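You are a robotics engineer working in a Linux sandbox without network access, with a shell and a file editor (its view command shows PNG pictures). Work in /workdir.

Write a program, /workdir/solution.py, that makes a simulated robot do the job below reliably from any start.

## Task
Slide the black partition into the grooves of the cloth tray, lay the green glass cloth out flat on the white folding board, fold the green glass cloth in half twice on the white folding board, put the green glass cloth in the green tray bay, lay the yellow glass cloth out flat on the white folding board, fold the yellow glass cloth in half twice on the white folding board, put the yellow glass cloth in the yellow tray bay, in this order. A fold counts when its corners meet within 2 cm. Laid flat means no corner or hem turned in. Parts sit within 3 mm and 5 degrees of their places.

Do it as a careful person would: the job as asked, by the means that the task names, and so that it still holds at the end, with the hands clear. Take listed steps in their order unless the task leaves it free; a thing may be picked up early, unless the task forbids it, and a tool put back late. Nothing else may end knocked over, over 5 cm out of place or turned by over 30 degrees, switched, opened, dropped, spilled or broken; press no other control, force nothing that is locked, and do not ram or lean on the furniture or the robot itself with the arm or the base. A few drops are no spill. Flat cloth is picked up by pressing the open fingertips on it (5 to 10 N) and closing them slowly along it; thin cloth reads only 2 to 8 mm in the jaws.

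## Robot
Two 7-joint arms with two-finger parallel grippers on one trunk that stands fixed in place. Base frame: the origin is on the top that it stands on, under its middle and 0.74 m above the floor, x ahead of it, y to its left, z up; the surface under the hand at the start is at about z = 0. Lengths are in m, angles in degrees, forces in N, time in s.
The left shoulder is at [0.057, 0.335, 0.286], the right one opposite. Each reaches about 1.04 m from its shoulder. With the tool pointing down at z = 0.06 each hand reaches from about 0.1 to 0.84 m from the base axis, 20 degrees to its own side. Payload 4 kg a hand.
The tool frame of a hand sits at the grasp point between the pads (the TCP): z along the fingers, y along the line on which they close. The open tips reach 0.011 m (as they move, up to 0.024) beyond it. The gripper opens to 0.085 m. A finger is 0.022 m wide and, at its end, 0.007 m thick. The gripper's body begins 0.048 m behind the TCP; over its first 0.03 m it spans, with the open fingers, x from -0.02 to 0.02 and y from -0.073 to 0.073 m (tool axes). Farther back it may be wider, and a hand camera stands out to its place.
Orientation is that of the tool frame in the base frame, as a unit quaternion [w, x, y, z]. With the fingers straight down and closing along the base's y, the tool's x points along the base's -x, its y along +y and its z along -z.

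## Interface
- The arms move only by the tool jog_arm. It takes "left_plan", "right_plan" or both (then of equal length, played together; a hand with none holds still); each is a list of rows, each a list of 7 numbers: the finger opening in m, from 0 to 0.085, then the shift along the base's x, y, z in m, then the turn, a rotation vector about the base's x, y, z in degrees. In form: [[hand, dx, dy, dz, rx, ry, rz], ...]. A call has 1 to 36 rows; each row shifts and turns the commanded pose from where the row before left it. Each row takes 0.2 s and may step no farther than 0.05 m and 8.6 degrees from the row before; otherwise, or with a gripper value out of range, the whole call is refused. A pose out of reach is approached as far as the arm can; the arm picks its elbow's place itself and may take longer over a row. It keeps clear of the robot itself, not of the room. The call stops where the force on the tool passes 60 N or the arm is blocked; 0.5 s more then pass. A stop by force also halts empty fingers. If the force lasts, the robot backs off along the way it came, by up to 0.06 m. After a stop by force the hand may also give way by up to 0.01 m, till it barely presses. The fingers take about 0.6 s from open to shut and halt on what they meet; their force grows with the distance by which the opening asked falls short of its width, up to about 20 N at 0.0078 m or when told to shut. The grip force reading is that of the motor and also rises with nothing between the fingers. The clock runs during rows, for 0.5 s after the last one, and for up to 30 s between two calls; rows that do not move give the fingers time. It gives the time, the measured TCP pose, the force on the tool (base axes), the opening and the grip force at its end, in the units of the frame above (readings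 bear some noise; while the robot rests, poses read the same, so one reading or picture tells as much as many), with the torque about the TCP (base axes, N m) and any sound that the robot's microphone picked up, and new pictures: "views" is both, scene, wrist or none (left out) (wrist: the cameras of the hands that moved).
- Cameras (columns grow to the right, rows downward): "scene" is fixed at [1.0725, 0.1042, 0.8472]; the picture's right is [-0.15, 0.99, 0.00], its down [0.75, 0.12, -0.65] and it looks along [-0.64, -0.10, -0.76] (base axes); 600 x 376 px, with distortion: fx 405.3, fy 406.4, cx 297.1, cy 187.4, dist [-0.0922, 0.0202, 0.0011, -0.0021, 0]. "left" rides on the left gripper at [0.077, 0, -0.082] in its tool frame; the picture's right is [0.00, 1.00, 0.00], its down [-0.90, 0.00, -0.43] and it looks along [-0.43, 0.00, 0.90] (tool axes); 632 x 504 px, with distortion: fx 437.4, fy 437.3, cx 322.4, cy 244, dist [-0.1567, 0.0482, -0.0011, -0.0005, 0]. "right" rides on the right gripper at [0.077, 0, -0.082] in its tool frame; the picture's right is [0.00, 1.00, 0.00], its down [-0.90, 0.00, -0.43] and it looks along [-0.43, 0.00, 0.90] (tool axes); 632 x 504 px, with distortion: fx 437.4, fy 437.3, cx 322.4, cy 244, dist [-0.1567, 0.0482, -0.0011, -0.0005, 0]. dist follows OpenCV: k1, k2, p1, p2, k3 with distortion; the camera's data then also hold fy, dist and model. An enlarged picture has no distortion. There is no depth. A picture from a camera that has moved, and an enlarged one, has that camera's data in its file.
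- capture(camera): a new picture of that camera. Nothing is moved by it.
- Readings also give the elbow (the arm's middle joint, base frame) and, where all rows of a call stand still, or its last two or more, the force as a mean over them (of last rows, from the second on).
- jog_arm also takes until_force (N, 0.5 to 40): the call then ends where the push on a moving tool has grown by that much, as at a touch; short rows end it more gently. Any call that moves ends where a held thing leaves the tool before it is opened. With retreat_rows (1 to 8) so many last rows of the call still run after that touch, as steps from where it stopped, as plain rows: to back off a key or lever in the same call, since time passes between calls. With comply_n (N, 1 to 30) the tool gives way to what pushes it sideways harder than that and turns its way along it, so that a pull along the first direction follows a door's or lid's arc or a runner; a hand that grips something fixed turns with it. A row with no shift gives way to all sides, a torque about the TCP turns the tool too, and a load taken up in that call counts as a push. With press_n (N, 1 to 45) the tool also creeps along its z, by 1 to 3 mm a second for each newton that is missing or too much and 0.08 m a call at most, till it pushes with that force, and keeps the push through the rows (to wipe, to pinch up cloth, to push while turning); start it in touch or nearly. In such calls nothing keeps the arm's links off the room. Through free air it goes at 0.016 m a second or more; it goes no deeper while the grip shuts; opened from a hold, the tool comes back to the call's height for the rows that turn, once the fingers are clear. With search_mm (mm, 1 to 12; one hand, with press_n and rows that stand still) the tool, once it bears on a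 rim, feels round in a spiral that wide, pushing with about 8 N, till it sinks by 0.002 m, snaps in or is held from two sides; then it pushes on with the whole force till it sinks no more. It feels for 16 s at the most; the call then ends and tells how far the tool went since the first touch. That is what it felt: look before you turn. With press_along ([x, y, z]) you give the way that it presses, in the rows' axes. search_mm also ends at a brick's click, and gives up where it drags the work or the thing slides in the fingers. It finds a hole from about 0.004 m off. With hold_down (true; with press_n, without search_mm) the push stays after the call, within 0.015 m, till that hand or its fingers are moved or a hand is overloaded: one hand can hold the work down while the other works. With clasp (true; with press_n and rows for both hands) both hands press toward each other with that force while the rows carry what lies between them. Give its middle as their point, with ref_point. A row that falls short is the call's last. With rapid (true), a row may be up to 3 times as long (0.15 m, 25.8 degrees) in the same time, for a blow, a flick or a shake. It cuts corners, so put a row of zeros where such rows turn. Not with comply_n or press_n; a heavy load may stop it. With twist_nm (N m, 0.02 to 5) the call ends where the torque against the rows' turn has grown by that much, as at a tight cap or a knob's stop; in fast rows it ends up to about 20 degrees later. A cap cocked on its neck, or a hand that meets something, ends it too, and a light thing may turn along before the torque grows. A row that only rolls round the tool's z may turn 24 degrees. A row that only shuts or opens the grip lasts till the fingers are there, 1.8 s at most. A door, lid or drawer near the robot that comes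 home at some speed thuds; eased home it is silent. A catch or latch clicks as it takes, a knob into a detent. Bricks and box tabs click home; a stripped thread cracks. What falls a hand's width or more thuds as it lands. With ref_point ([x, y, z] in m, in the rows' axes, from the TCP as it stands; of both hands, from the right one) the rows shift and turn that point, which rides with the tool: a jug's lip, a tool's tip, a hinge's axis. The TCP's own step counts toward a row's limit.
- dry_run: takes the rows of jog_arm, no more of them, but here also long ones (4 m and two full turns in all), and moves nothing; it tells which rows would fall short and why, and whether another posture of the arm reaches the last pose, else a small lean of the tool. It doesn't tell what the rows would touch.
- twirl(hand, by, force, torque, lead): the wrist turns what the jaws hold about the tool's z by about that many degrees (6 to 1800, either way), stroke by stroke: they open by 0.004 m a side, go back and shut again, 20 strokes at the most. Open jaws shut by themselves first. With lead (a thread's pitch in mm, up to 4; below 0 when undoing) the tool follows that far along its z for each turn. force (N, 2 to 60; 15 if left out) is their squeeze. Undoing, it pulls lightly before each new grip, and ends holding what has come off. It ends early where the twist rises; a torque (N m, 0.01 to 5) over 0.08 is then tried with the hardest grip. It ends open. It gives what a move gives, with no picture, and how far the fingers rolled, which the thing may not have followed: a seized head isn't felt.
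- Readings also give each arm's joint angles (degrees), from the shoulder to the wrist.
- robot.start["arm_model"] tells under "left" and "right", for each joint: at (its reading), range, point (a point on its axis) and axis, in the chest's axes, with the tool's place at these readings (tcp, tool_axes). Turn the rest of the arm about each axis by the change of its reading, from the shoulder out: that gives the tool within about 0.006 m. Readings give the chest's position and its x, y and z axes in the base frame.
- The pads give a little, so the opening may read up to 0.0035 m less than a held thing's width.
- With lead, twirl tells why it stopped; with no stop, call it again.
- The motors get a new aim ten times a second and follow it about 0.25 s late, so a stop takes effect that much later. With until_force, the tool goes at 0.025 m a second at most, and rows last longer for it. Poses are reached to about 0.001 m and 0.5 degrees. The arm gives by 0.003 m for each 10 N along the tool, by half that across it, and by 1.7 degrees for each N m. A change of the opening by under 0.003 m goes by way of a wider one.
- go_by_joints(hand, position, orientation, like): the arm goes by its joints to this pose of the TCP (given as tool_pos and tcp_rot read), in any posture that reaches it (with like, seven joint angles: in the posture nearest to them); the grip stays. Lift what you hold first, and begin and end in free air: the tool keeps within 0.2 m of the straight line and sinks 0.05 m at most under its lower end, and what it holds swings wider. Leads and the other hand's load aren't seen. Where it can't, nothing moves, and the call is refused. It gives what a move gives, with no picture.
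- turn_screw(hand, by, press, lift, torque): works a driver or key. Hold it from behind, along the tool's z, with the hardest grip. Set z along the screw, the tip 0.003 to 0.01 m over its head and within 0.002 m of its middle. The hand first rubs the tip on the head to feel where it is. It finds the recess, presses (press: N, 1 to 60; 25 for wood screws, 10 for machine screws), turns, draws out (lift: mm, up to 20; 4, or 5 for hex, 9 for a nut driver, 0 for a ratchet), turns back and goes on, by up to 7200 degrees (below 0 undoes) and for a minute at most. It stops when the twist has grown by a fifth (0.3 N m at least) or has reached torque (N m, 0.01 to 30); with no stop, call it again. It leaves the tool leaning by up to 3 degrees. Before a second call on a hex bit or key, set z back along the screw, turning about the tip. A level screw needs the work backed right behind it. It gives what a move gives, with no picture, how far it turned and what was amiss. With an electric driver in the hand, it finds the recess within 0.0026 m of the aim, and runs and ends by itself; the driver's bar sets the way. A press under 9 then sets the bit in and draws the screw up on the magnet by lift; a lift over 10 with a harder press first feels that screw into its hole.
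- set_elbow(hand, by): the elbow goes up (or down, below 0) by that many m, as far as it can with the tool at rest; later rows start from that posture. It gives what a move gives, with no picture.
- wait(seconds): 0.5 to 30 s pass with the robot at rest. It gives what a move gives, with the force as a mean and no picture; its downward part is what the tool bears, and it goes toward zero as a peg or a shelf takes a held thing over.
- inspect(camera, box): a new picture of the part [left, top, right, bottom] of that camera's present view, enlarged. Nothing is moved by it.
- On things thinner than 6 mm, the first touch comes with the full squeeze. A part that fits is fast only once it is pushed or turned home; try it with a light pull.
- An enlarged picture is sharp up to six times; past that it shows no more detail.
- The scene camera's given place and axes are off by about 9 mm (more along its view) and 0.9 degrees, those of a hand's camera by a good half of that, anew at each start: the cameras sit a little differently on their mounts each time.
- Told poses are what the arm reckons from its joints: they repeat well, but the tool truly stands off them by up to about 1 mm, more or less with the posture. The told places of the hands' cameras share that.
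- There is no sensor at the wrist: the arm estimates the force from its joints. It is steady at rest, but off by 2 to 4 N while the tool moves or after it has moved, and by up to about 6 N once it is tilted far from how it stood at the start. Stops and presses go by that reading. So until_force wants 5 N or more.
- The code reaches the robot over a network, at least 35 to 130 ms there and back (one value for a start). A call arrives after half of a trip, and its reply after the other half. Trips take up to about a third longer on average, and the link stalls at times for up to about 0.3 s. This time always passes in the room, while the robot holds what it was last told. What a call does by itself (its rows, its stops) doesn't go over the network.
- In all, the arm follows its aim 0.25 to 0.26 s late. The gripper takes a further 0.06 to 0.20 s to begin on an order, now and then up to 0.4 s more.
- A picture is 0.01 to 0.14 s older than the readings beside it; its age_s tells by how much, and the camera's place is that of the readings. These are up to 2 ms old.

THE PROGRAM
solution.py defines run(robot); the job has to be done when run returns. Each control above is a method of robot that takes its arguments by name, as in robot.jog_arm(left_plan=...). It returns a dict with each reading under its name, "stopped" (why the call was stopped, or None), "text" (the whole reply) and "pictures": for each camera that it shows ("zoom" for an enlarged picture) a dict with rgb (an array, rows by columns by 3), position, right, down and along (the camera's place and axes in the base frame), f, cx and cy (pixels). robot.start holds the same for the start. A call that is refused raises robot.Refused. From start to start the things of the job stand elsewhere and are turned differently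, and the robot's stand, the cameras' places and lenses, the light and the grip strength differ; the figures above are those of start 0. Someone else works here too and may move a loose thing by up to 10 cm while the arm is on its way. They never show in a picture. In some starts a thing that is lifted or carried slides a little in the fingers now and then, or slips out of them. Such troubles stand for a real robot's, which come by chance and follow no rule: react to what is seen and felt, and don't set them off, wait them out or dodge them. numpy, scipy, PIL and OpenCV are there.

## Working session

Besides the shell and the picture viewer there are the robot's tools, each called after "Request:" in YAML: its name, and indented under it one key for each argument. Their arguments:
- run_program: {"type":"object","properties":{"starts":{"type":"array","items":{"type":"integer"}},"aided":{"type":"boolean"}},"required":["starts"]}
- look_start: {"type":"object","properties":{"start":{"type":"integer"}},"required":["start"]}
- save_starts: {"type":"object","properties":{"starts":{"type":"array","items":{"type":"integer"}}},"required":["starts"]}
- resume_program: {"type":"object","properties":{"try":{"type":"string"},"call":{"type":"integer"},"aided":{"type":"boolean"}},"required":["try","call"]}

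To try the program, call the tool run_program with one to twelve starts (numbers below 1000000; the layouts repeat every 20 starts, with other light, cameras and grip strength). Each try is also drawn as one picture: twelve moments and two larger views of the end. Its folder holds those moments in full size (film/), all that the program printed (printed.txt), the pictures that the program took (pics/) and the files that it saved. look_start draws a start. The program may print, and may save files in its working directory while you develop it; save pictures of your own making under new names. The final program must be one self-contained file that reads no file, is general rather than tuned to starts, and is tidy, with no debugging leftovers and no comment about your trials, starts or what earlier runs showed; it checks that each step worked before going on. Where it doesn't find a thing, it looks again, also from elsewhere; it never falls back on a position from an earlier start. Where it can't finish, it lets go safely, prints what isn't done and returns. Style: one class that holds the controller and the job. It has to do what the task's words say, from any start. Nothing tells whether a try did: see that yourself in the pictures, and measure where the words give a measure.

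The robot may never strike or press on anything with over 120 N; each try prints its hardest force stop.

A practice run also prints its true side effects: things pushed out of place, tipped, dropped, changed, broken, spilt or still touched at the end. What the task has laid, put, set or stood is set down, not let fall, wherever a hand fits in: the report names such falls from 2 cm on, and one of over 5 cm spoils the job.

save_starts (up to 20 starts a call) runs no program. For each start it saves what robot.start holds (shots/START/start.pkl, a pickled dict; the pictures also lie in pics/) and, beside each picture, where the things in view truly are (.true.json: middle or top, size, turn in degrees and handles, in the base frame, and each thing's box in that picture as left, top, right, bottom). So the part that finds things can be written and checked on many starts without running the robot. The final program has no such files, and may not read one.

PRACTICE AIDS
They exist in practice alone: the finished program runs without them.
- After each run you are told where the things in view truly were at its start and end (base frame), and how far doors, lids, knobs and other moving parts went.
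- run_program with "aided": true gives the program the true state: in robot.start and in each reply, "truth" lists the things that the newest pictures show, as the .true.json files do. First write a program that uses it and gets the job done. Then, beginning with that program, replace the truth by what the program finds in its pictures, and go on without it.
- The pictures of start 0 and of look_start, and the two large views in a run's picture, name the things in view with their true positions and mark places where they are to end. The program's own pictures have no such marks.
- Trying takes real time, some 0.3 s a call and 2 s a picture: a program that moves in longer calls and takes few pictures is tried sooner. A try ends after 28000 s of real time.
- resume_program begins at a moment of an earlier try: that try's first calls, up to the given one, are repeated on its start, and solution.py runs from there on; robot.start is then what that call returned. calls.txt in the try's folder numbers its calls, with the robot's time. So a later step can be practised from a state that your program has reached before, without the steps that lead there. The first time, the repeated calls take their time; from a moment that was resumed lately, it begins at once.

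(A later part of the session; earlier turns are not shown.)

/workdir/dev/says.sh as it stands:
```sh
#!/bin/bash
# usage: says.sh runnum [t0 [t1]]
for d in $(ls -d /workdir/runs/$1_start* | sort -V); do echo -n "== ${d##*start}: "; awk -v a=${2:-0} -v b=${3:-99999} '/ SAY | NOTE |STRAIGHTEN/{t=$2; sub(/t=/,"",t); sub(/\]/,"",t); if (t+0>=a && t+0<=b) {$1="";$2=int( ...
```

Request:
run_program:
  starts: [120,121,122,123,124,125,126,127,128,129,130,131]
  aided: true

```text
start 120: the program ran to its end; ended at 380 s after 232 calls; force stops 0; side effects: cloth green is still touched; picture: runs/038_start120/film.png
truly, at the start (base frame, m): partition middle [0.32, 0.13, 0.03], turned 90.0 degrees; green glass cloth middle [0.607, -0.248, 0.016], its own corners [[0.598, -0.269, 0.001], [0.715, -0.243, 0.001], [0.599, -0.245, 0.003], [0.593, -0.234, 0.003]], 36% lying open; white folding board top [0.535, 0.105, 0.005], turned 90.0 degrees; green tray bay top [0.614, 0.415, 0.004], turned 90.0 degrees; yellow glass cloth middle [0.311, -0.198, 0.014], its own corners [[0.235, -0.152, 0.003], [0.355, -0.139, 0.001], [0.225, -0.219, 0.001], [0.23, -0.135, 0.001]], 29% lying open; yellow tray bay top [0.426, 0.415, 0.004], turned 90.0 degrees; cloth tray middle [0.52, 0.415, 0.018], turned 90.0 degrees
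truly, at the end (base frame, m): partition middle [0.52, 0.417, 0.034], turned 90.0 degrees; green glass cloth middle [0.552, 0.059, 0.013], its own corners [[0.656, -0.003, 0.006], [0.638, -0.019, 0.006], [0.606, 0.14, 0.006], [0.604, 0.145, 0.006]], 32% lying open; white folding board top [0.535, 0.105, 0.005], turned 90.0 degrees; green tray bay top [0.614, 0.416, 0.004], turned 90.0 degrees; yellow glass cloth middle [0.311, -0.198, 0.014], its own corners [[0.235, -0.152, 0.003], [0.355, -0.139, 0.001], [0.225, -0.219, 0.001], [0.23, -0.135, 0.001]], 29% lying open; yellow tray bay top [0.426, 0.416, 0.004], turned 90.0 degrees; cloth tray middle [0.52, 0.416, 0.018], turned 90.0 degrees; box of nitrile gloves middle [0.07, 0.52, 0.033], turned 85.0 degrees

start 121: the program ran to its end; ended at 390 s after 199 calls; force stops 0; side effects: cloth yellow is still touched; picture: runs/038_start121/film.png
truly, at the start (base frame, m): partition middle [0.32, 0.13, 0.03], turned 90.0 degrees; green glass cloth middle [0.609, -0.177, 0.016], its own corners [[0.603, -0.2, 0.001], [0.715, -0.158, 0.001], [0.601, -0.176, 0.003], [0.593, -0.166, 0.003]], 36% lying open; white folding board top [0.535, 0.105, 0.005], turned 90.0 degrees; green tray bay top [0.614, 0.415, 0.004], turned 90.0 degrees; yellow glass cloth middle [0.338, -0.277, 0.014], its own corners [[0.258, -0.239, 0.003], [0.376, -0.214, 0.001], [0.255, -0.307, 0.001], [0.252, -0.222, 0.001]], 30% lying open; yellow tray bay top [0.426, 0.415, 0.004], turned 90.0 degrees; cloth tray middle [0.52, 0.415, 0.018], turned 90.0 degrees
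truly, at the end (base frame, m): partition middle [0.52, 0.415, 0.034], turned 90.0 degrees; green glass cloth middle [0.609, -0.177, 0.016], its own corners [[0.603, -0.2, 0.001], [0.715, -0.158, 0.001], [0.601, -0.176, 0.003], [0.593, -0.166, 0.003]], 36% lying open; white folding board top [0.535, 0.105, 0.005], turned 90.0 degrees; green tray bay top [0.614, 0.415, 0.004], turned 90.0 degrees; yellow glass cloth middle [0.515, 0.132, 0.007], its own corners [[0.409, -0.037, 0.005], [0.642, 0.023, 0.02], [0.634, 0.287, 0.006], [0.404, 0.215, 0.006]], 96% lying open; yellow tray bay top [0.426, 0.415, 0.004], turned 90.0 degrees; cloth tray middle [0.52, 0.415, 0.018], turned 90.0 degrees

start 122: the program ran to its end; ended at 391 s after 209 calls; force stops 0; side effects: cloth yellow is still touched; picture: runs/038_start122/film.png
truly, at the start (base frame, m): partition middle [0.32, 0.13, 0.03], turned 90.0 degrees; green glass cloth middle [0.601, -0.212, 0.016], its own corners [[0.599, -0.235, 0.001], [0.703, -0.175, 0.001], [0.593, -0.212, 0.003], [0.583, -0.203, 0.003]], 36% lying open; white folding board top [0.535, 0.105, 0.005], turned 90.0 degrees; green tray bay top [0.614, 0.415, 0.004], turned 90.0 degrees; yellow glass cloth middle [0.342, -0.263, 0.014], its own corners [[0.253, -0.259, 0.003], [0.353, -0.19, 0.001], [0.276, -0.322, 0.001], [0.241, -0.245, 0.001]], 30% lying open; yellow tray bay top [0.426, 0.415, 0.004], turned 90.0 degrees; cloth tray middle [0.52, 0.415, 0.018], turned 90.0 degrees
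truly, at the end (base frame, m): partition middle [0.52, 0.415, 0.034], turned 90.0 degrees; green glass cloth middle [0.601, -0.212, 0.016], its own corners [[0.599, -0.235, 0.001], [0.703, -0.175, 0.001], [0.593, -0.212, 0.003], [0.583, -0.203, 0.003]], 36% lying open; white folding board top [0.535, 0.105, 0.005], turned 90.0 degrees; green tray bay top [0.614, 0.415, 0.004], turned 90.0 degrees; yellow glass cloth middle [0.524, 0.102, 0.008], its own corners [[0.637, -0.057, 0.006], [0.443, -0.01, 0.005], [0.41, 0.251, 0.011], [0.677, 0.214, 0.006]], 93% lying open; yellow tray bay top [0.426, 0.415, 0.004], turned 90.0 degrees; cloth tray middle [0.52, 0.415, 0.018], turned 90.0 degrees

start 123: the program ran to its end; ended at 380 s after 202 calls; force stops 0; side effects: cloth green is still touched; picture: runs/038_start123/film.png
truly, at the start (base frame, m): partition middle [0.32, 0.13, 0.03], turned 90.0 degrees; green glass cloth middle [0.593, -0.241, 0.016], its own corners [[0.581, -0.26, 0.001], [0.7, -0.25, 0.001], [0.585, -0.237, 0.003], [0.58, -0.225, 0.003]], 36% lying open; white folding board top [0.535, 0.105, 0.005], turned 90.0 degrees; green tray bay top [0.614, 0.415, 0.004], turned 90.0 degrees; yellow glass cloth middle [0.347, -0.16, 0.014], its own corners [[0.267, -0.122, 0.003], [0.385, -0.097, 0.001], [0.263, -0.19, 0.001], [0.261, -0.105, 0.001]], 30% lying open; yellow tray bay top [0.426, 0.415, 0.004], turned 90.0 degrees; cloth tray middle [0.52, 0.415, 0.018], turned 90.0 degrees
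truly, at the end (base frame, m): partition middle [0.52, 0.415, 0.034], turned 90.0 degrees; green glass cloth middle [0.54, 0.11, 0.009], its own corners [[0.616, 0.234, 0.006], [0.6, -0.008, 0.007], [0.597, -0.011, 0.006], [0.615, 0.223, 0.006]], 47% lying open; white folding board top [0.535, 0.105, 0.005], turned 90.0 degrees; green tray bay top [0.614, 0.415, 0.004], turned 90.0 degrees; yellow glass cloth middle [0.347, -0.16, 0.014], its own corners [[0.267, -0.122, 0.003], [0.385, -0.097, 0.001], [0.263, -0.19, 0.001], [0.261, -0.105, 0.001]], 30% lying open; yellow tray bay top [0.426, 0.415, 0.004], turned 90.0 degrees; cloth tray middle [0.52, 0.415, 0.018], turned 90.0 degrees

start 124: the program ran to its end; ended at 372 s after 208 calls; force stops 0; side effects: none; picture: runs/038_start124/film.png
truly, at the start (base frame, m): partition middle [0.32, 0.13, 0.03], turned 90.0 degrees; green glass cloth middle [0.584, -0.223, 0.016], its own corners [[0.578, -0.245, 0.001], [0.691, -0.205, 0.001], [0.576, -0.222, 0.003], [0.568, -0.211, 0.003]], 35% lying open; white folding board top [0.535, 0.105, 0.005], turned 90.0 degrees; green tray bay top [0.614, 0.415, 0.004], turned 90.0 degrees; yellow glass cloth middle [0.319, -0.218, 0.014], its own corners [[0.232, -0.206, 0.003], [0.336, -0.148, 0.001], [0.249, -0.271, 0.001], [0.221, -0.192, 0.001]], 30% lying open; yellow tray bay top [0.426, 0.415, 0.004], turned 90.0 degrees; cloth tray middle [0.52, 0.415, 0.018], turned 90.0 degrees
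truly, at the end (base frame, m): partition middle [0.519, 0.415, 0.034], turned 90.0 degrees; green glass cloth middle [0.584, -0.223, 0.016], its own corners [[0.578, -0.245, 0.001], [0.691, -0.205, 0.001], [0.576, -0.222, 0.003], [0.568, -0.211, 0.003]], 35% lying open; white folding board top [0.535, 0.105, 0.005], turned 90.0 degrees; green tray bay top [0.613, 0.415, 0.004], turned 90.0 degrees; yellow glass cloth middle [0.44, 0.369, 0.02], its own corners [[0.386, 0.467, 0.005], [0.352, 0.476, 0.007], [0.43, 0.309, 0.001], [0.525, 0.314, 0.001]], 45% lying open; yellow tray bay top [0.425, 0.415, 0.004], turned 90.0 degrees; cloth tray middle [0.519, 0.415, 0.018], turned 90.0 degrees; box of nitrile gloves middle [0.07, 0.52, 0.033], turned 85.0 degrees

start 125: the program ran to its end; ended at 395 s after 197 calls; force stops 0; side effects: none; picture: runs/038_start125/film.png
truly, at the start (base frame, m): partition middle [0.22, 0.18, 0.03], turned 90.0 degrees; green glass cloth middle [0.483, -0.175, 0.016], its own corners [[0.478, -0.198, 0.001], [0.587, -0.149, 0.001], [0.475, -0.174, 0.003], [0.466, -0.165, 0.003]], 36% lying open; white folding board top [0.435, 0.155, 0.005], turned 90.0 degrees; green tray bay top [0.514, 0.465, 0.004], turned 90.0 degrees; yellow glass cloth middle [0.215, -0.153, 0.014], its own corners [[0.126, -0.147, 0.003], [0.226, -0.081, 0.001], [0.148, -0.211, 0.001], [0.114, -0.133, 0.001]], 30% lying open; yellow tray bay top [0.326, 0.465, 0.004], turned 90.0 degrees; cloth tray middle [0.42, 0.465, 0.018], turned 90.0 degrees
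truly, at the end (base frame, m): partition middle [0.42, 0.466, 0.034], turned 90.0 degrees; green glass cloth middle [0.483, -0.175, 0.016], its own corners [[0.478, -0.198, 0.001], [0.587, -0.149, 0.001], [0.475, -0.174, 0.003], [0.466, -0.165, 0.003]], 36% lying open; white folding board top [0.435, 0.155, 0.005], turned 90.0 degrees; green tray bay top [0.514, 0.465, 0.004], turned 90.0 degrees; yellow glass cloth middle [0.382, 0.084, 0.018], its own corners [[0.459, 0.16, 0.012], [0.236, 0.063, 0.001], [0.471, 0.011, 0.011], [0.507, 0.115, 0.006]], 37% lying open; yellow tray bay top [0.326, 0.465, 0.004], turned 90.0 degrees; cloth tray middle [0.42, 0.465, 0.018], turned 90.0 degrees

start 126: the program ran to its end; ended at 341 s after 185 calls; force stops 0; side effects: none; picture: runs/038_start126/film.png
truly, at the start (base frame, m): partition middle [0.27, 0.18, 0.03], turned 90.0 degrees; green glass cloth middle [0.576, -0.195, 0.016], its own corners [[0.567, -0.215, 0.001], [0.684, -0.194, 0.001], [0.569, -0.192, 0.003], [0.563, -0.18, 0.003]], 36% lying open; white folding board top [0.485, 0.155, 0.005], turned 90.0 degrees; green tray bay top [0.564, 0.465, 0.004], turned 90.0 degrees; yellow glass cloth middle [0.321, -0.201, 0.014], its own corners [[0.239, -0.168, 0.003], [0.354, -0.135, 0.001], [0.24, -0.236, 0.001], [0.231, -0.152, 0.001]], 30% lying open; yellow tray bay top [0.376, 0.465, 0.004], turned 90.0 degrees; cloth tray middle [0.47, 0.465, 0.018], turned 90.0 degrees
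truly, at the end (base frame, m): partition middle [0.471, 0.465, 0.034], turned 90.0 degrees; green glass cloth middle [0.589, 0.496, 0.012], its own corners [[0.622, 0.56, 0.009], [0.647, 0.544, 0.01], [0.645, 0.534, 0.009], [0.63, 0.534, 0.006]], 26% lying open; white folding board top [0.485, 0.155, 0.005], turned 90.0 degrees; green tray bay top [0.565, 0.465, 0.004], turned 90.0 degrees; yellow glass cloth middle [0.321, -0.201, 0.014], its own corners [[0.239, -0.168, 0.003], [0.354, -0.135, 0.001], [0.24, -0.236, 0.001], [0.231, -0.152, 0.001]], 30% lying open; yellow tray bay top [0.377, 0.465, 0.004], turned 90.0 degrees; cloth tray middle [0.471, 0.465, 0.018], turned 90.0 degrees

start 127: the program ran to its end; ended at 383 s after 216 calls; force stops 0; side effects: none; picture: runs/038_start127/film.png
truly, at the start (base frame, m): partition middle [0.32, 0.13, 0.03], turned 90.0 degrees; green glass cloth middle [0.607, -0.227, 0.016], its own corners [[0.602, -0.249, 0.001], [0.712, -0.204, 0.001], [0.599, -0.226, 0.003], [0.59, -0.216, 0.003]], 36% lying open; white folding board top [0.535, 0.105, 0.005], turned 90.0 degrees; green tray bay top [0.614, 0.415, 0.004], turned 90.0 degrees; yellow glass cloth middle [0.359, -0.165, 0.014], its own corners [[0.28, -0.125, 0.003], [0.397, -0.105, 0.001], [0.275, -0.193, 0.001], [0.274, -0.108, 0.001]], 30% lying open; yellow tray bay top [0.426, 0.415, 0.004], turned 90.0 degrees; cloth tray middle [0.52, 0.415, 0.018], turned 90.0 degrees
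truly, at the end (base frame, m): partition middle [0.521, 0.414, 0.034], turned 90.0 degrees; green glass cloth middle [0.607, -0.227, 0.016], its own corners [[0.602, -0.249, 0.001], [0.712, -0.204, 0.001], [0.599, -0.226, 0.003], [0.59, -0.216, 0.003]], 36% lying open; white folding board top [0.535, 0.105, 0.005], turned 90.0 degrees; green tray bay top [0.615, 0.414, 0.004], turned 90.0 degrees; yellow glass cloth middle [0.538, 0.101, 0.009], its own corners [[0.609, 0.247, 0.006], [0.598, -0.033, 0.006], [0.59, -0.042, 0.008], [0.601, 0.228, 0.013]], 52% lying open; yellow tray bay top [0.427, 0.415, 0.004], turned 90.0 degrees; cloth tray middle [0.521, 0.414, 0.018], turned 90.0 degrees

start 128: the program ran to its end; ended at 381 s after 197 calls; force stops 0; side effects: cloth yellow is still touched; picture: runs/038_start128/film.png
truly, at the start (base frame, m): partition middle [0.32, 0.13, 0.03], turned 90.0 degrees; green glass cloth middle [0.581, -0.248, 0.016], its own corners [[0.572, -0.269, 0.001], [0.688, -0.24, 0.001], [0.573, -0.246, 0.003], [0.566, -0.235, 0.003]], 36% lying open; white folding board top [0.535, 0.105, 0.005], turned 90.0 degrees; green tray bay top [0.614, 0.415, 0.004], turned 90.0 degrees; yellow glass cloth middle [0.372, -0.216, 0.014], its own corners [[0.291, -0.181, 0.003], [0.407, -0.152, 0.001], [0.29, -0.248, 0.001], [0.284, -0.164, 0.001]], 30% lying open; yellow tray bay top [0.426, 0.415, 0.004], turned 90.0 degrees; cloth tray middle [0.52, 0.415, 0.018], turned 90.0 degrees
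truly, at the end (base frame, m): partition middle [0.521, 0.415, 0.034], turned 90.0 degrees; green glass cloth middle [0.581, -0.248, 0.016], its own corners [[0.572, -0.269, 0.001], [0.688, -0.24, 0.001], [0.573, -0.246, 0.003], [0.566, -0.235, 0.003]], 36% lying open; white folding board top [0.535, 0.105, 0.005], turned 90.0 degrees; green tray bay top [0.614, 0.415, 0.004], turned 90.0 degrees; yellow glass cloth middle [0.493, 0.146, 0.008], its own corners [[0.637, 0.229, 0.006], [0.425, 0.204, 0.02], [0.422, -0.031, 0.008], [0.397, 0.238, 0.01]], 53% lying open; yellow tray bay top [0.426, 0.415, 0.004], turned 90.0 degrees; cloth tray middle [0.52, 0.415, 0.018], turned 90.0 degrees

start 129: the program ran to its end; ended at 13 s after 12 calls; force stops 0; side effects: none; picture: runs/038_start129/film.png
truly, at the start (base frame, m): partition middle [0.27, 0.13, 0.03], turned 90.0 degrees; green glass cloth middle [0.536, -0.244, 0.016], its own corners [[0.53, -0.266, 0.001], [0.641, -0.22, 0.001], [0.528, -0.243, 0.003], [0.519, -0.233, 0.003]], 36% lying open; white folding board top [0.485, 0.105, 0.005], turned 90.0 degrees; green tray bay top [0.564, 0.415, 0.004], turned 90.0 degrees; yellow glass cloth middle [0.285, -0.174, 0.014], its own corners [[0.203, -0.14, 0.003], [0.32, -0.107, 0.001], [0.203, -0.207, 0.001], [0.196, -0.123, 0.001]], 30% lying open; yellow tray bay top [0.376, 0.415, 0.004], turned 90.0 degrees; cloth tray middle [0.47, 0.415, 0.018], turned 90.0 degrees
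truly, at the end (base frame, m): partition middle [0.27, 0.13, 0.03], turned 90.0 degrees; green glass cloth middle [0.536, -0.244, 0.016], its own corners [[0.53, -0.266, 0.001], [0.641, -0.22, 0.001], [0.528, -0.243, 0.003], [0.519, -0.233, 0.003]], 36% lying open; white folding board top [0.485, 0.105, 0.005], turned 90.0 degrees; green tray bay top [0.564, 0.415, 0.004], turned 90.0 degrees; yellow glass cloth middle [0.285, -0.174, 0.014], its own corners [[0.203, -0.14, 0.003], [0.32, -0.107, 0.001], [0.203, -0.207, 0.001], [0.196, -0.123, 0.001]], 30% lying open; yellow tray bay top [0.376, 0.415, 0.004], turned 90.0 degrees; cloth tray middle [0.47, 0.415, 0.018], turned 90.0 degrees; box of nitrile gloves middle [0.02, 0.52, 0.033], turned 85.0 degrees

start 130: the program ran to its end; ended at 436 s after 239 calls; force stops 0; side effects: cloth yellow is still touched; picture: runs/038_start130/film.png
truly, at the start (base frame, m): partition middle [0.27, 0.13, 0.03], turned 90.0 degrees; green glass cloth middle [0.563, -0.243, 0.016], its own corners [[0.557, -0.265, 0.001], [0.67, -0.226, 0.001], [0.556, -0.242, 0.003], [0.548, -0.232, 0.003]], 35% lying open; white folding board top [0.485, 0.105, 0.005], turned 90.0 degrees; green tray bay top [0.564, 0.415, 0.004], turned 90.0 degrees; yellow glass cloth middle [0.297, -0.211, 0.014], its own corners [[0.212, -0.188, 0.003], [0.322, -0.142, 0.001], [0.221, -0.256, 0.001], [0.202, -0.173, 0.001]], 30% lying open; yellow tray bay top [0.376, 0.415, 0.004], turned 90.0 degrees; cloth tray middle [0.47, 0.415, 0.018], turned 90.0 degrees
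truly, at the end (base frame, m): partition middle [0.47, 0.416, 0.034], turned 90.0 degrees; green glass cloth middle [0.563, -0.243, 0.016], its own corners [[0.557, -0.265, 0.001], [0.67, -0.225, 0.001], [0.556, -0.242, 0.003], [0.548, -0.232, 0.003]], 35% lying open; white folding board top [0.485, 0.105, 0.005], turned 90.0 degrees; green tray bay top [0.564, 0.415, 0.004], turned 90.0 degrees; yellow glass cloth middle [0.487, 0.1, 0.006], its own corners [[0.626, -0.043, 0.006], [0.346, -0.043, 0.006], [0.355, 0.23, 0.006], [0.625, 0.233, 0.011]], 99% lying open; yellow tray bay top [0.376, 0.415, 0.004], turned 90.0 degrees; cloth tray middle [0.47, 0.415, 0.018], turned 90.0 degrees

start 131: the program ran to its end; ended at 370 s after 210 calls; force stops 0; side effects: none; picture: runs/038_start131/film.png
truly, at the start (base frame, m): partition middle [0.32, 0.18, 0.03], turned 90.0 degrees; green glass cloth middle [0.604, -0.205, 0.016], its own corners [[0.599, -0.228, 0.001], [0.709, -0.18, 0.001], [0.595, -0.205, 0.003], [0.587, -0.194, 0.003]], 36% lying open; white folding board top [0.535, 0.155, 0.005], turned 90.0 degrees; green tray bay top [0.614, 0.465, 0.004], turned 90.0 degrees; yellow glass cloth middle [0.33, -0.2, 0.014], its own corners [[0.258, -0.148, 0.003], [0.378, -0.144, 0.001], [0.242, -0.214, 0.001], [0.255, -0.13, 0.001]], 30% lying open; yellow tray bay top [0.426, 0.465, 0.004], turned 90.0 degrees; cloth tray middle [0.52, 0.465, 0.018], turned 90.0 degrees
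truly, at the end (base frame, m): partition middle [0.518, 0.465, 0.034], turned 90.0 degrees; green glass cloth middle [0.604, -0.205, 0.016], its own corners [[0.599, -0.228, 0.001], [0.709, -0.18, 0.001], [0.595, -0.205, 0.003], [0.587, -0.194, 0.003]], 36% lying open; white folding board top [0.535, 0.155, 0.005], turned 90.0 degrees; green tray bay top [0.613, 0.465, 0.004], turned 90.0 degrees; yellow glass cloth middle [0.402, 0.475, 0.016], its own corners [[0.333, 0.52, 0.005], [0.382, 0.473, 0.005], [0.357, 0.514, 0.005], [0.356, 0.523, 0.014]], 25% lying open; yellow tray bay top [0.425, 0.465, 0.004], turned 90.0 degrees; cloth tray middle [0.519, 0.465, 0.018], turned 90.0 degrees; box of nitrile gloves middle [0.07, 0.57, 0.033], turned 85.0 degrees
```

```bash
cd /workdir/dev; ./says.sh 038 0 | sed 's/[0-9]* STRAIGHTEN [a-z_]* [lr];//g; s/np.float64//g' | cut -c1-2700
```

```text
== 120:  0 variant 0 green 0 30; 44 calib True board [ 0.7 -0.2] tray [0.1 0.4] edge 0.214; 58 plate [ 0.3204 0.13 -0.0381] standing 0.85 [0.32, 0.13, 0.03]; 82 slid True 0.003; 88 partition True [0.52, 0.417, 0.034]; 91 g 0.33/0.36; 101 pinch r2.2; 113 tail d319 m0.98 a85 [126 114]; 113 join [ 102 -112]; 124 pinch l3.0;  144 apex? [(229, (1.0)), (295, (0.4))]; 144 join [-37 -28]; 153 MISS l1.1; 163 g 0.66/0.68; 179 MISS l2.2 r1.1; 187 g 0.69/0.7; 202 pinch l1.9 r2.2; 202 lay -1; 221 g 0.94/0.96 [272 269 226 258] [1 7 1 1] [0.7 0.4 0. 0.7] in [-3, 0, 29, -2]; 232 pinch l2.2 r1.9; 232 lay -1;  254 g 0.94/0.97 [274 275 262 260] [3 1 2 9] [0.5 1. 0.9 0. ] in [-2, -2, -2, -3]; 254 drag -1.0; 265 g 0.99/1.0 [272 279 270 275] [5 0 3 1] [0.6 1. 0.8 0.2] in [-3, -1, -1, -3]; 277 MISS l2.2 r0.0; 288 g 0.99/1.0 [272 276 266 272] [7 0 4 2] [0. 1. 0.4 1. ] in [-3, -2, -3, -3]; 288 drag 1;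 300 g 0.98/0.98 [274 279 265 272] [5 1 4 2] [0.5 1. 0.7 1. ] in [-3, -2, -3, -3]; 311 pinch l2.2 r2.2; 312 lop 1; 312 lop 7; 326 g 0.50/0.54; 326 fold1 [148 282] [[-9, 0, 2], [1, -1, 1]]; 344 pinch l2.2 r2.2; 345 lop 4; 345 lop 10;  370 g 0.32/0.34; 372 g 0.32/0.34; 380 CAP;
== 121:  0 variant 1 yellow 1 30; 44 calib True board [-1.2 0.2] tray [-0.3 -0.2] edge 0.213; 57 plate [ 0.3188 0.13 -0.0311] standing 0.87 [0.32, 0.13, 0.03]; 81 slid True 0.0029; 88 partition True [0.52, 0.415, 0.034]; 91 y 0.29/0.3; 101 pinch r2.5; 112 tail d243 m0.89 a95 [ 87 186]; 130 NOTE ['stopped in row 2 (left hand): the held thing left the tool']; 130 MISS l0.0; 141 y 0.35/0.39; 150 pinch r3.6; 160 tail d229 m0.28 a98 [33 99]; 178 pinch l2.9; 191 tail d261 m0.29 a108 [81 36];  211 pinch r2.2; 223 tail d297 m0.81 a94 [48 51]; 231 y 0.39/0.44; 245 pinch r6.1; 255 tail d189 m0.55 a87 [141 18]; 274 pinch l2.5; 287 tail d257 m0.46 a71 [93 51];  312 pinch r2.5; 325 tail d330 m0.96 a84 [87 99]; 325 join [120 -61]; 341 pinch l2.5;  362 apex? [(320, (1.0)), (72, (0.7)), (200, (0.2))]; 362 join [ -6 -23]; 376 pinch l3.2; 376 lay -1; 390 CAP;
== 122:  0 variant 2 yellow 2 30; 46 calib True board [-0.7 0.4] tray [-0.4 0.3] edge 0.213; 59 plate [ 0.3193 0.1302 -0.068 ] standing 0.83 [0.32, 0.13, 0.03]; 85 slid True 0.0028; 92 partition True [0.52, 0.415, 0.034];  98 y 0.29/0.3; 115 pinch r2.4; 126 tail d236 m0.94 a93 [ 99 150];  152 pinch l2.4; 165 tail d273 m0.74 a77 [105 141]; 165 join [61 19]; 177 pinch r3.2;  197 apex? [(223, (0.7)), (196, (0.5)), (256, (0.2))]; 197 join [-48 42]; 208 MISS r0.0; 216 y 0.61/0.62; 229 MISS l0.0 r2.4; 239 y 0.68/0.68; 250 MISS l0.0; 257 y 0.72/0.74; 268 pinch l3.6; 280 tail d225 m0.79 a80 [117 51]; 297 pinch r3.2; 308 tail d294 m0.98 a85 [147 84]; 308 join [81 -1]; 319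 pinch l2.4; 334 apex? [(231, (0.8)), (272, (0.8)), (167, (0.8)), (197, (0.7)), (39, (0.5)), (107, (0.5)), (235, np.float6; 334 join [19 29]; 349 pinch l2.0; 349 lay -1;  370 y 0.90/0.93 [275 278 226 229] [3 5 1 3] [1. 0.7 1. 0. ] in [-4, -3, -1, 18]; 387 MISS l1.5 r2.8; 390 CAP;
== 123:  0 variant 3 green 0 30; 45 calib True board [-0.2 -0.8] tray [-0.9 -1.1] edge 0.213; 59 plate [ 0.3199 0.1296 -0.2257] standing 0.85 [0.32, 0.13, 0.03]; 82 slid True 0.0029; 89 partition True [0.52, 0.415, 0.034]; 92 g 0.34/0.36; 102 pinch r2.0; 114 tail d253 m0.46 a76 [129 27]; 135 pinch l3.3; 147 join [ 0 -19]; 162 pinch r2.4; 162 lay -1;  184 g 0.45/0.48; 199 pinch r2.9; 211 tail d328 m0.57 a73 [114 108]; 211 join [117 -80]; 225 pinch l2.9;  246 apex? [(320, (0.9)), (234, (0.9)), (254, (0.4)), (45, (0.3))]; 246 join [20 17]; 256 pinch l2.4; 256 lay -1; 274 g 0.88/0.89 [270 271 266 218] [1 0 0 1] [1. 0.7 0.9 0.9] in [-1, -4, -2, -1]; 290 pinch l2.9 r2.9; 290 lay -1; 309 g 0.92/0.94 [277 277 279 229] [1 0 1 5] [1. 0.7 0.9 0.9] in [-1, -4, -1, 0]; 324 pinch l2.4 r2.0; 324 lay -1; 343 g 0.97/0.99 [273 264 272 276] [1 0 2 5] [0.9 0.7 0.5 0.5] in [-2, -3, -1, -1]; 354 pinch l2.4 r2.4; 354 lop 2; 354 lop 2; 368 g 0.51/0.54; 368 fold1 [147 288] [[-1, -12, 0], [3, 3, 1]]; 380 CAP;
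== 124:  0 variant 4 yellow 1 30; 46 calib True board [ 0.2 -0.1] tray [-0.1 0.2] edge 0.213; 59 plate [0.32 0.1298 0.1063] standing 0.86 [0.32, 0.13, 0.03]; 84 slid True 0.0029; 90 partition True [0.52, 0.415, 0.034]; 93 y 0.29/0.3; 103 pinch r3.6; 114 join [-27 -9]; 129 pinch l3.6; 129 lay -1; 148 y 0.64/0.67; 160 pinch l1.9 r3.6; 160 lay -1; 179 y 0.67/0.7; 196 pinch l2.4 r2.9; 196 lay -1; 214 y 0.64/0.67; 231 pinch l2.4 r2.4; 231 lay 1; 249 y 0.96/0.98 [270 259 275 266] [3 2 0 3] [0.5 1. 0.9 0.7] in [-1, -1, -3, -2]; 249 drag -1; 261 y 0.98/1.0 [271 270 278 269] [1 2 1 4] [0.7 1. 0.9 0.6] in [-1, -1, -3, -2]; 272 pinch l2.4 r2.4; 273 lop 3; 273 lop 1;  293 y 0.49/0.52; 293 fold1 [144 286] [[-2, 10, 9], [-2, 2, 5]]; 313 pinch l4.3 r3.6; 314 lop 2; 314 lop 3; 333 y 0.26/0.28; 340 y 0.26/0.28; 340 fold2 [141 158] max 26 [[6, 11, -3], [-3, -10, -3], [4, -12, -2], [-6, 11, 6]]; 354 pinch l4.1; 371 bay max 237 [[102, -78, -2], [7, -83, -2], [-37, 76, 2], [-71, 84, 4]]; 371 END;
== 125:  0 variant 5 yellow 3 30;  46 calib True board [-0.4 -0.2] tray [-0.8 -0.2] edge 0.213; 60 plate [ 0.2193 0.1794 -0.1337] standing 0.93 [0.22, 0.18, 0.03]; 77 NOTE ['right : row 5 (row 5: the arm would meet the other arm; short by 0.005 m and 1.0 degrees)']; 77 NOTE ['right : row 1 (row 1: the arm would meet the other arm; short by 0.037 m and 6.0 degrees)']; 88 slid True 0.0029; 95 partition True [0.42, 0.466, 0.034];   104 y 0.28/0.3; 117 y 0.32/0.33; 128 pinch r3.2; 140 tail d105 m0.36 a83 [12 51];  153 low agreement 0.6; 160 pinch l2.3; 172 tail d229 m0.74 a90 [36 33];  199 pinch r2.3; 211 tail d299 m0.73 a77 [123 69]; 211 join [ 84 -152]; 222 pinch l2.3;  241 apex? [(293, (0.6)), (28, (0.2)), (15, (0.2))];  256 y 0.51/0.56; 270 pinch r3.2; 282 tail d276 m0.06 a64 [21 81];  305 pinch l4.9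; 317 tail d303 m0.72 a91 [33 45];  335 pinch r2.3; 349 NOJOIN [ 26 -168]; 349 tail d311 m0.00 a36 [54 69];  361 y 0.35/0.39; 378 pinch r2.3; 391 tail d244 m0.99 a86 [72 87]; 394 CAP;
== 126:  0 variant 6 green 0 15; 47 calib True board [0.6 0.9] tray [0.6 0.8] edge 0.213; 61 plate [ 0.2706 0.1807 -0.0189] standing 0.8 [0.27, 0.18, 0.03]; 87 slid True 0.0032; 94 partition True [0.47, 0.465, 0.034]; 98 g 0.33/0.36; 114 pinch r2.4; 126 join [ 27 -118]; 140 pinch l2.9; 140 lay -1; 161 g 0.36/0.4; 176 pinch l2.4; 188 join [-35 -60]; 202 pinch r3.5; 202 lay -1; 223 g 0.99/1.0 [270 277 273 277] [5 0 2 0] [0.8 0. 1. 1. ] in [-3, 0, -2, -3]; 223 drag -1; 235 g 0.99/1.0 [269 275 272 281] [4 1 3 1] [0.8 0.8 1. 1. ] in [-3, 0, -2, -3]; 246 pinch l2.4 r2.4; 247 lop 3; 247 lop 1;  266 g 0.51/0.53; 266 fold1 [143 283] [[5, 2, 3], [-2, 1, 2]]; 283 pinch l3.5 r2.9; 284 lop 4; 284 lop 6; 302 g 0.25/0.26; 308 g 0.24/0.26; 308 fold2 [142 142] max 16 [[-9, 4, 0], [5, -4, 0], [0, 1, 0], [3, -2, 1]]; 324 pinch l4.0; 340 bay max 35 [[-6, -9, -3], [-14, 17, 0], [9, -9, 0], [11, 1, 1]]; 340 END;
== 127:  0 variant 7 yellow 1 15; 46 calib True board [ 0.8 -0.3] tray [ 0.7 -0.4] edge 0.213; 59 plate [ 0.3201 0.1292 -0.0095] standing 0.84 [0.32, 0.13, 0.03]; 84 slid True 0.0029; 91 partition True [0.521, 0.414, 0.034]; 94 y 0.29/0.3; 104 pinch r2.9; 115 join [-11 -28]; 126 pinch l2.4; 126 lay -1; 147 y 0.54/0.56; 163 pinch l2.0 r3.3; 163 lay 1; 179 y 0.52/0.55; 196 pinch l2.0 r2.0; 196 lay -1; 214 y 0.58/0.61; 230 pinch l2.9 r2.0; 230 lay -1; 252 y 0.67/0.7; 268 pinch l2.9 r4.8; 268 lay -1; 288 y 0.67/0.71; 304 pinch l3.5 r2.0; 304 lay 1; 323 y 0.94/0.96 [269 252 265 277] [4 1 0 2] [0.8 0.7 0.5 0.8] in [-1, -2, -4, -3]; 323 drag -1; 335 y 0.97/1.0 [266 261 275 279] [4 1 1 2] [0.8 0.7 0.7 0.8] in [0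, -2, -4, -3]; 335 drag 1; 348 y 0.98/1.0 [272 267 273 277] [3 0 1 2] [0.9 0.8 0.7 0.8] in [-1, -2, -3, -3]; 363 pinch l2.9 r2.0; 364 lop 3; 364 lop 3; 378 y 0.48/0.52; 378 fold1 [136 288] [[-8, -19, 7], [-8, -9, 2]]; 382 CAP;
== 128:  0 variant 8 yellow 2 15; 47 calib True board [0.3 1.1] tray [0.3 0.7] edge 0.213; 60 plate [ 0.3203 0.1306 -0.1023] standing 0.86 [0.32, 0.13, 0.03]; 84 slid True 0.0027; 90 partition True [0.521, 0.415, 0.034]; 94 y 0.28/0.3; 108 pinch r3.2; 119 tail d192 m1.00 a87 [ 87 138];  143 pinch l2.7; 153 tail d342 m0.00 a52 [42 63]; 168 pinch r2.4; 182 tail d327 m0.85 a82 [54 93]; 182 join [125 -85]; 197 pinch l3.2;  216 apex? [(315, (0.3)), (283, (0.2))];  226 y 0.26/0.31; 237 pinch r4.4; 247 tail d141 m0.15 a110 [15 27]; 263 pinch l4.4; 275 tail d267 m0.55 a79 [ 72 123];  295 pinch r2.4; 308 tail d319 m0.80 a81 [78 48]; 308 join [115 -84]; 324 pinch l2.4; 343 apex? [(195, (0.9)), (259, (0.2))]; 343 join [44 0]; 353 pinch l3.2; 353 lay -1;  374 y 0.50/0.55; 380 CAP;
== 129:  0 variant 9 green 0 15; 13 ERROR RuntimeError('the folding board was not found');
== 130:  0 variant 10 yellow 1 15; 44 calib True board [-0.4 -0.9] tray [-0.4 -0.6] edge 0.213; 58 plate [ 0.2693 0.1295 -0.1292] standing 0.84 [0.27, 0.13, 0.03]; 83 slid True 0.0027; 91 partition True [0.47, 0.416, 0.034];  96 y 0.28/0.3; 111 pinch r3.6; 122 join [-16 -27]; 132 pinch l2.4; 132 lay -1; 153 y 0.87/0.91 [234 270 255 278] [1 2 2 1] [0.6 0.7 0.9 1. ] in [-4, -3, -2, -3]; 166 pinch l2.0 r3.2; 166 lay -1; 186 y 0.95/0.99 [273 249 260 272] [1 1 5 1] [0.6 0.9 0.2 0.9] in [-4, -4, 0, -1]; 186 drag -1.0; 197 y 0.98/1.0 [270 273 269 275] [1 0 0 3] [0.7 0.9 1. 1. ] in [-4, -4, -3, -2]; 210 pinch l2.0 r2.7; 210 lay -1; 230 y 0.99/1.0 [271 275 272 274] [1 2 1 3] [0.6 1. 0.9 1. ] in [-4, -5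, -4, -1]; 241 pinch l2.4 r2.4; 242 lop 4; 242 lop 3; 255 y 0.49/0.54; 255 fold1 [141 285] [[7, -10, 1], [-4, -5, 3]]; 268 pinch l2.4 r2.0; 269 lop 3; 269 lop 1;  292 y 0.30/0.34; 294 y 0.30/0.34; 312 pinch r3.6; 326 join [ 64 -112]; 337 pinch l2.4; 337 lay -1;  361 y 0.38/0.44; 373 pinch r2.0; 385 tail d338 m0.45 a77 [ 69 117]; 385 join [ 122 -110]; 395 pinch l2.0; 412 apex? [(236, (0.9)), (237, (0.4)), (298, (0.4)), (300, (0.2))]; 412 join [-43 -38]; 422 pinch l2.0; 422 lay -1; 435 CAP;
== 131:  0 variant 11 yellow 3 15;  54 calib True board [-1.5 0.3] tray [-1.2 0. ] edge 0.213; 68 plate [ 0.3187 0.1802 -0.0924] standing 0.86 [0.32, 0.18, 0.03]; 95 slid True 0.0028; 102 partition True [0.519, 0.465, 0.034]; 106 y 0.29/0.3; 121 y 0.29/0.3; 132 pinch r2.0; 143 join [-25 -17]; 158 pinch l2.4; 158 lay -1;  187 y 0.97/1.0 [275 275 245 276] [1 1 1 0] [0. 0.9 1. 0.8] in [-6, -3, -2, 5]; 187 drag -1.0; 201 y 0.98/1.0 [272 275 254 277] [2 1 3 6] [0. 0.9 0.9 0.2] in [-6, -3, -1, 11]; 201 drag -1; 214 y 0.98/1.0 [273 275 268 275] [ 2 1 2 14] [0.7 0.9 0.9 0. ] in [-6, -3, -1, 8]; 225 pinch l2.4 r1.6; 225 lay 1; 242 y 0.99/1.0 [274 275 270 278] [3 1 2 3] [0.9 0.9 0.9 1. ] in [-7, -4, -1, -2]; 258 pinch l2.4 r2.8; 259 lop 2; 259 lop 3; 272 y 0.49/0.54; 272 fold1 [144 285] [[5, -4, 3], [0, 0, 5]]; 289 pinch l6.0 r2.0; 290 lop 2; 290 lop 5; 310 y 0.24/0.27; 317 y 0.24/0.27; 317 fold2 [137 143] max 20 [[-12, 4, -3], [3, -10, -2], [5, 10, 3], [6, -4, 3]]; 332 pinch l2.0; 341 y 0.24/0.28; 341 fold2 [141 143] max 40 [[-3, 7, -8], [13, -6, -7], [13, -3, 6], [-23, 2, 8]]; 351 pinch l3.6; 369 bay max 68 [[-24, 12, -2], [25, -35, -2], [0, 6, -2], [-1, 15, 7]]; 369 END;
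```

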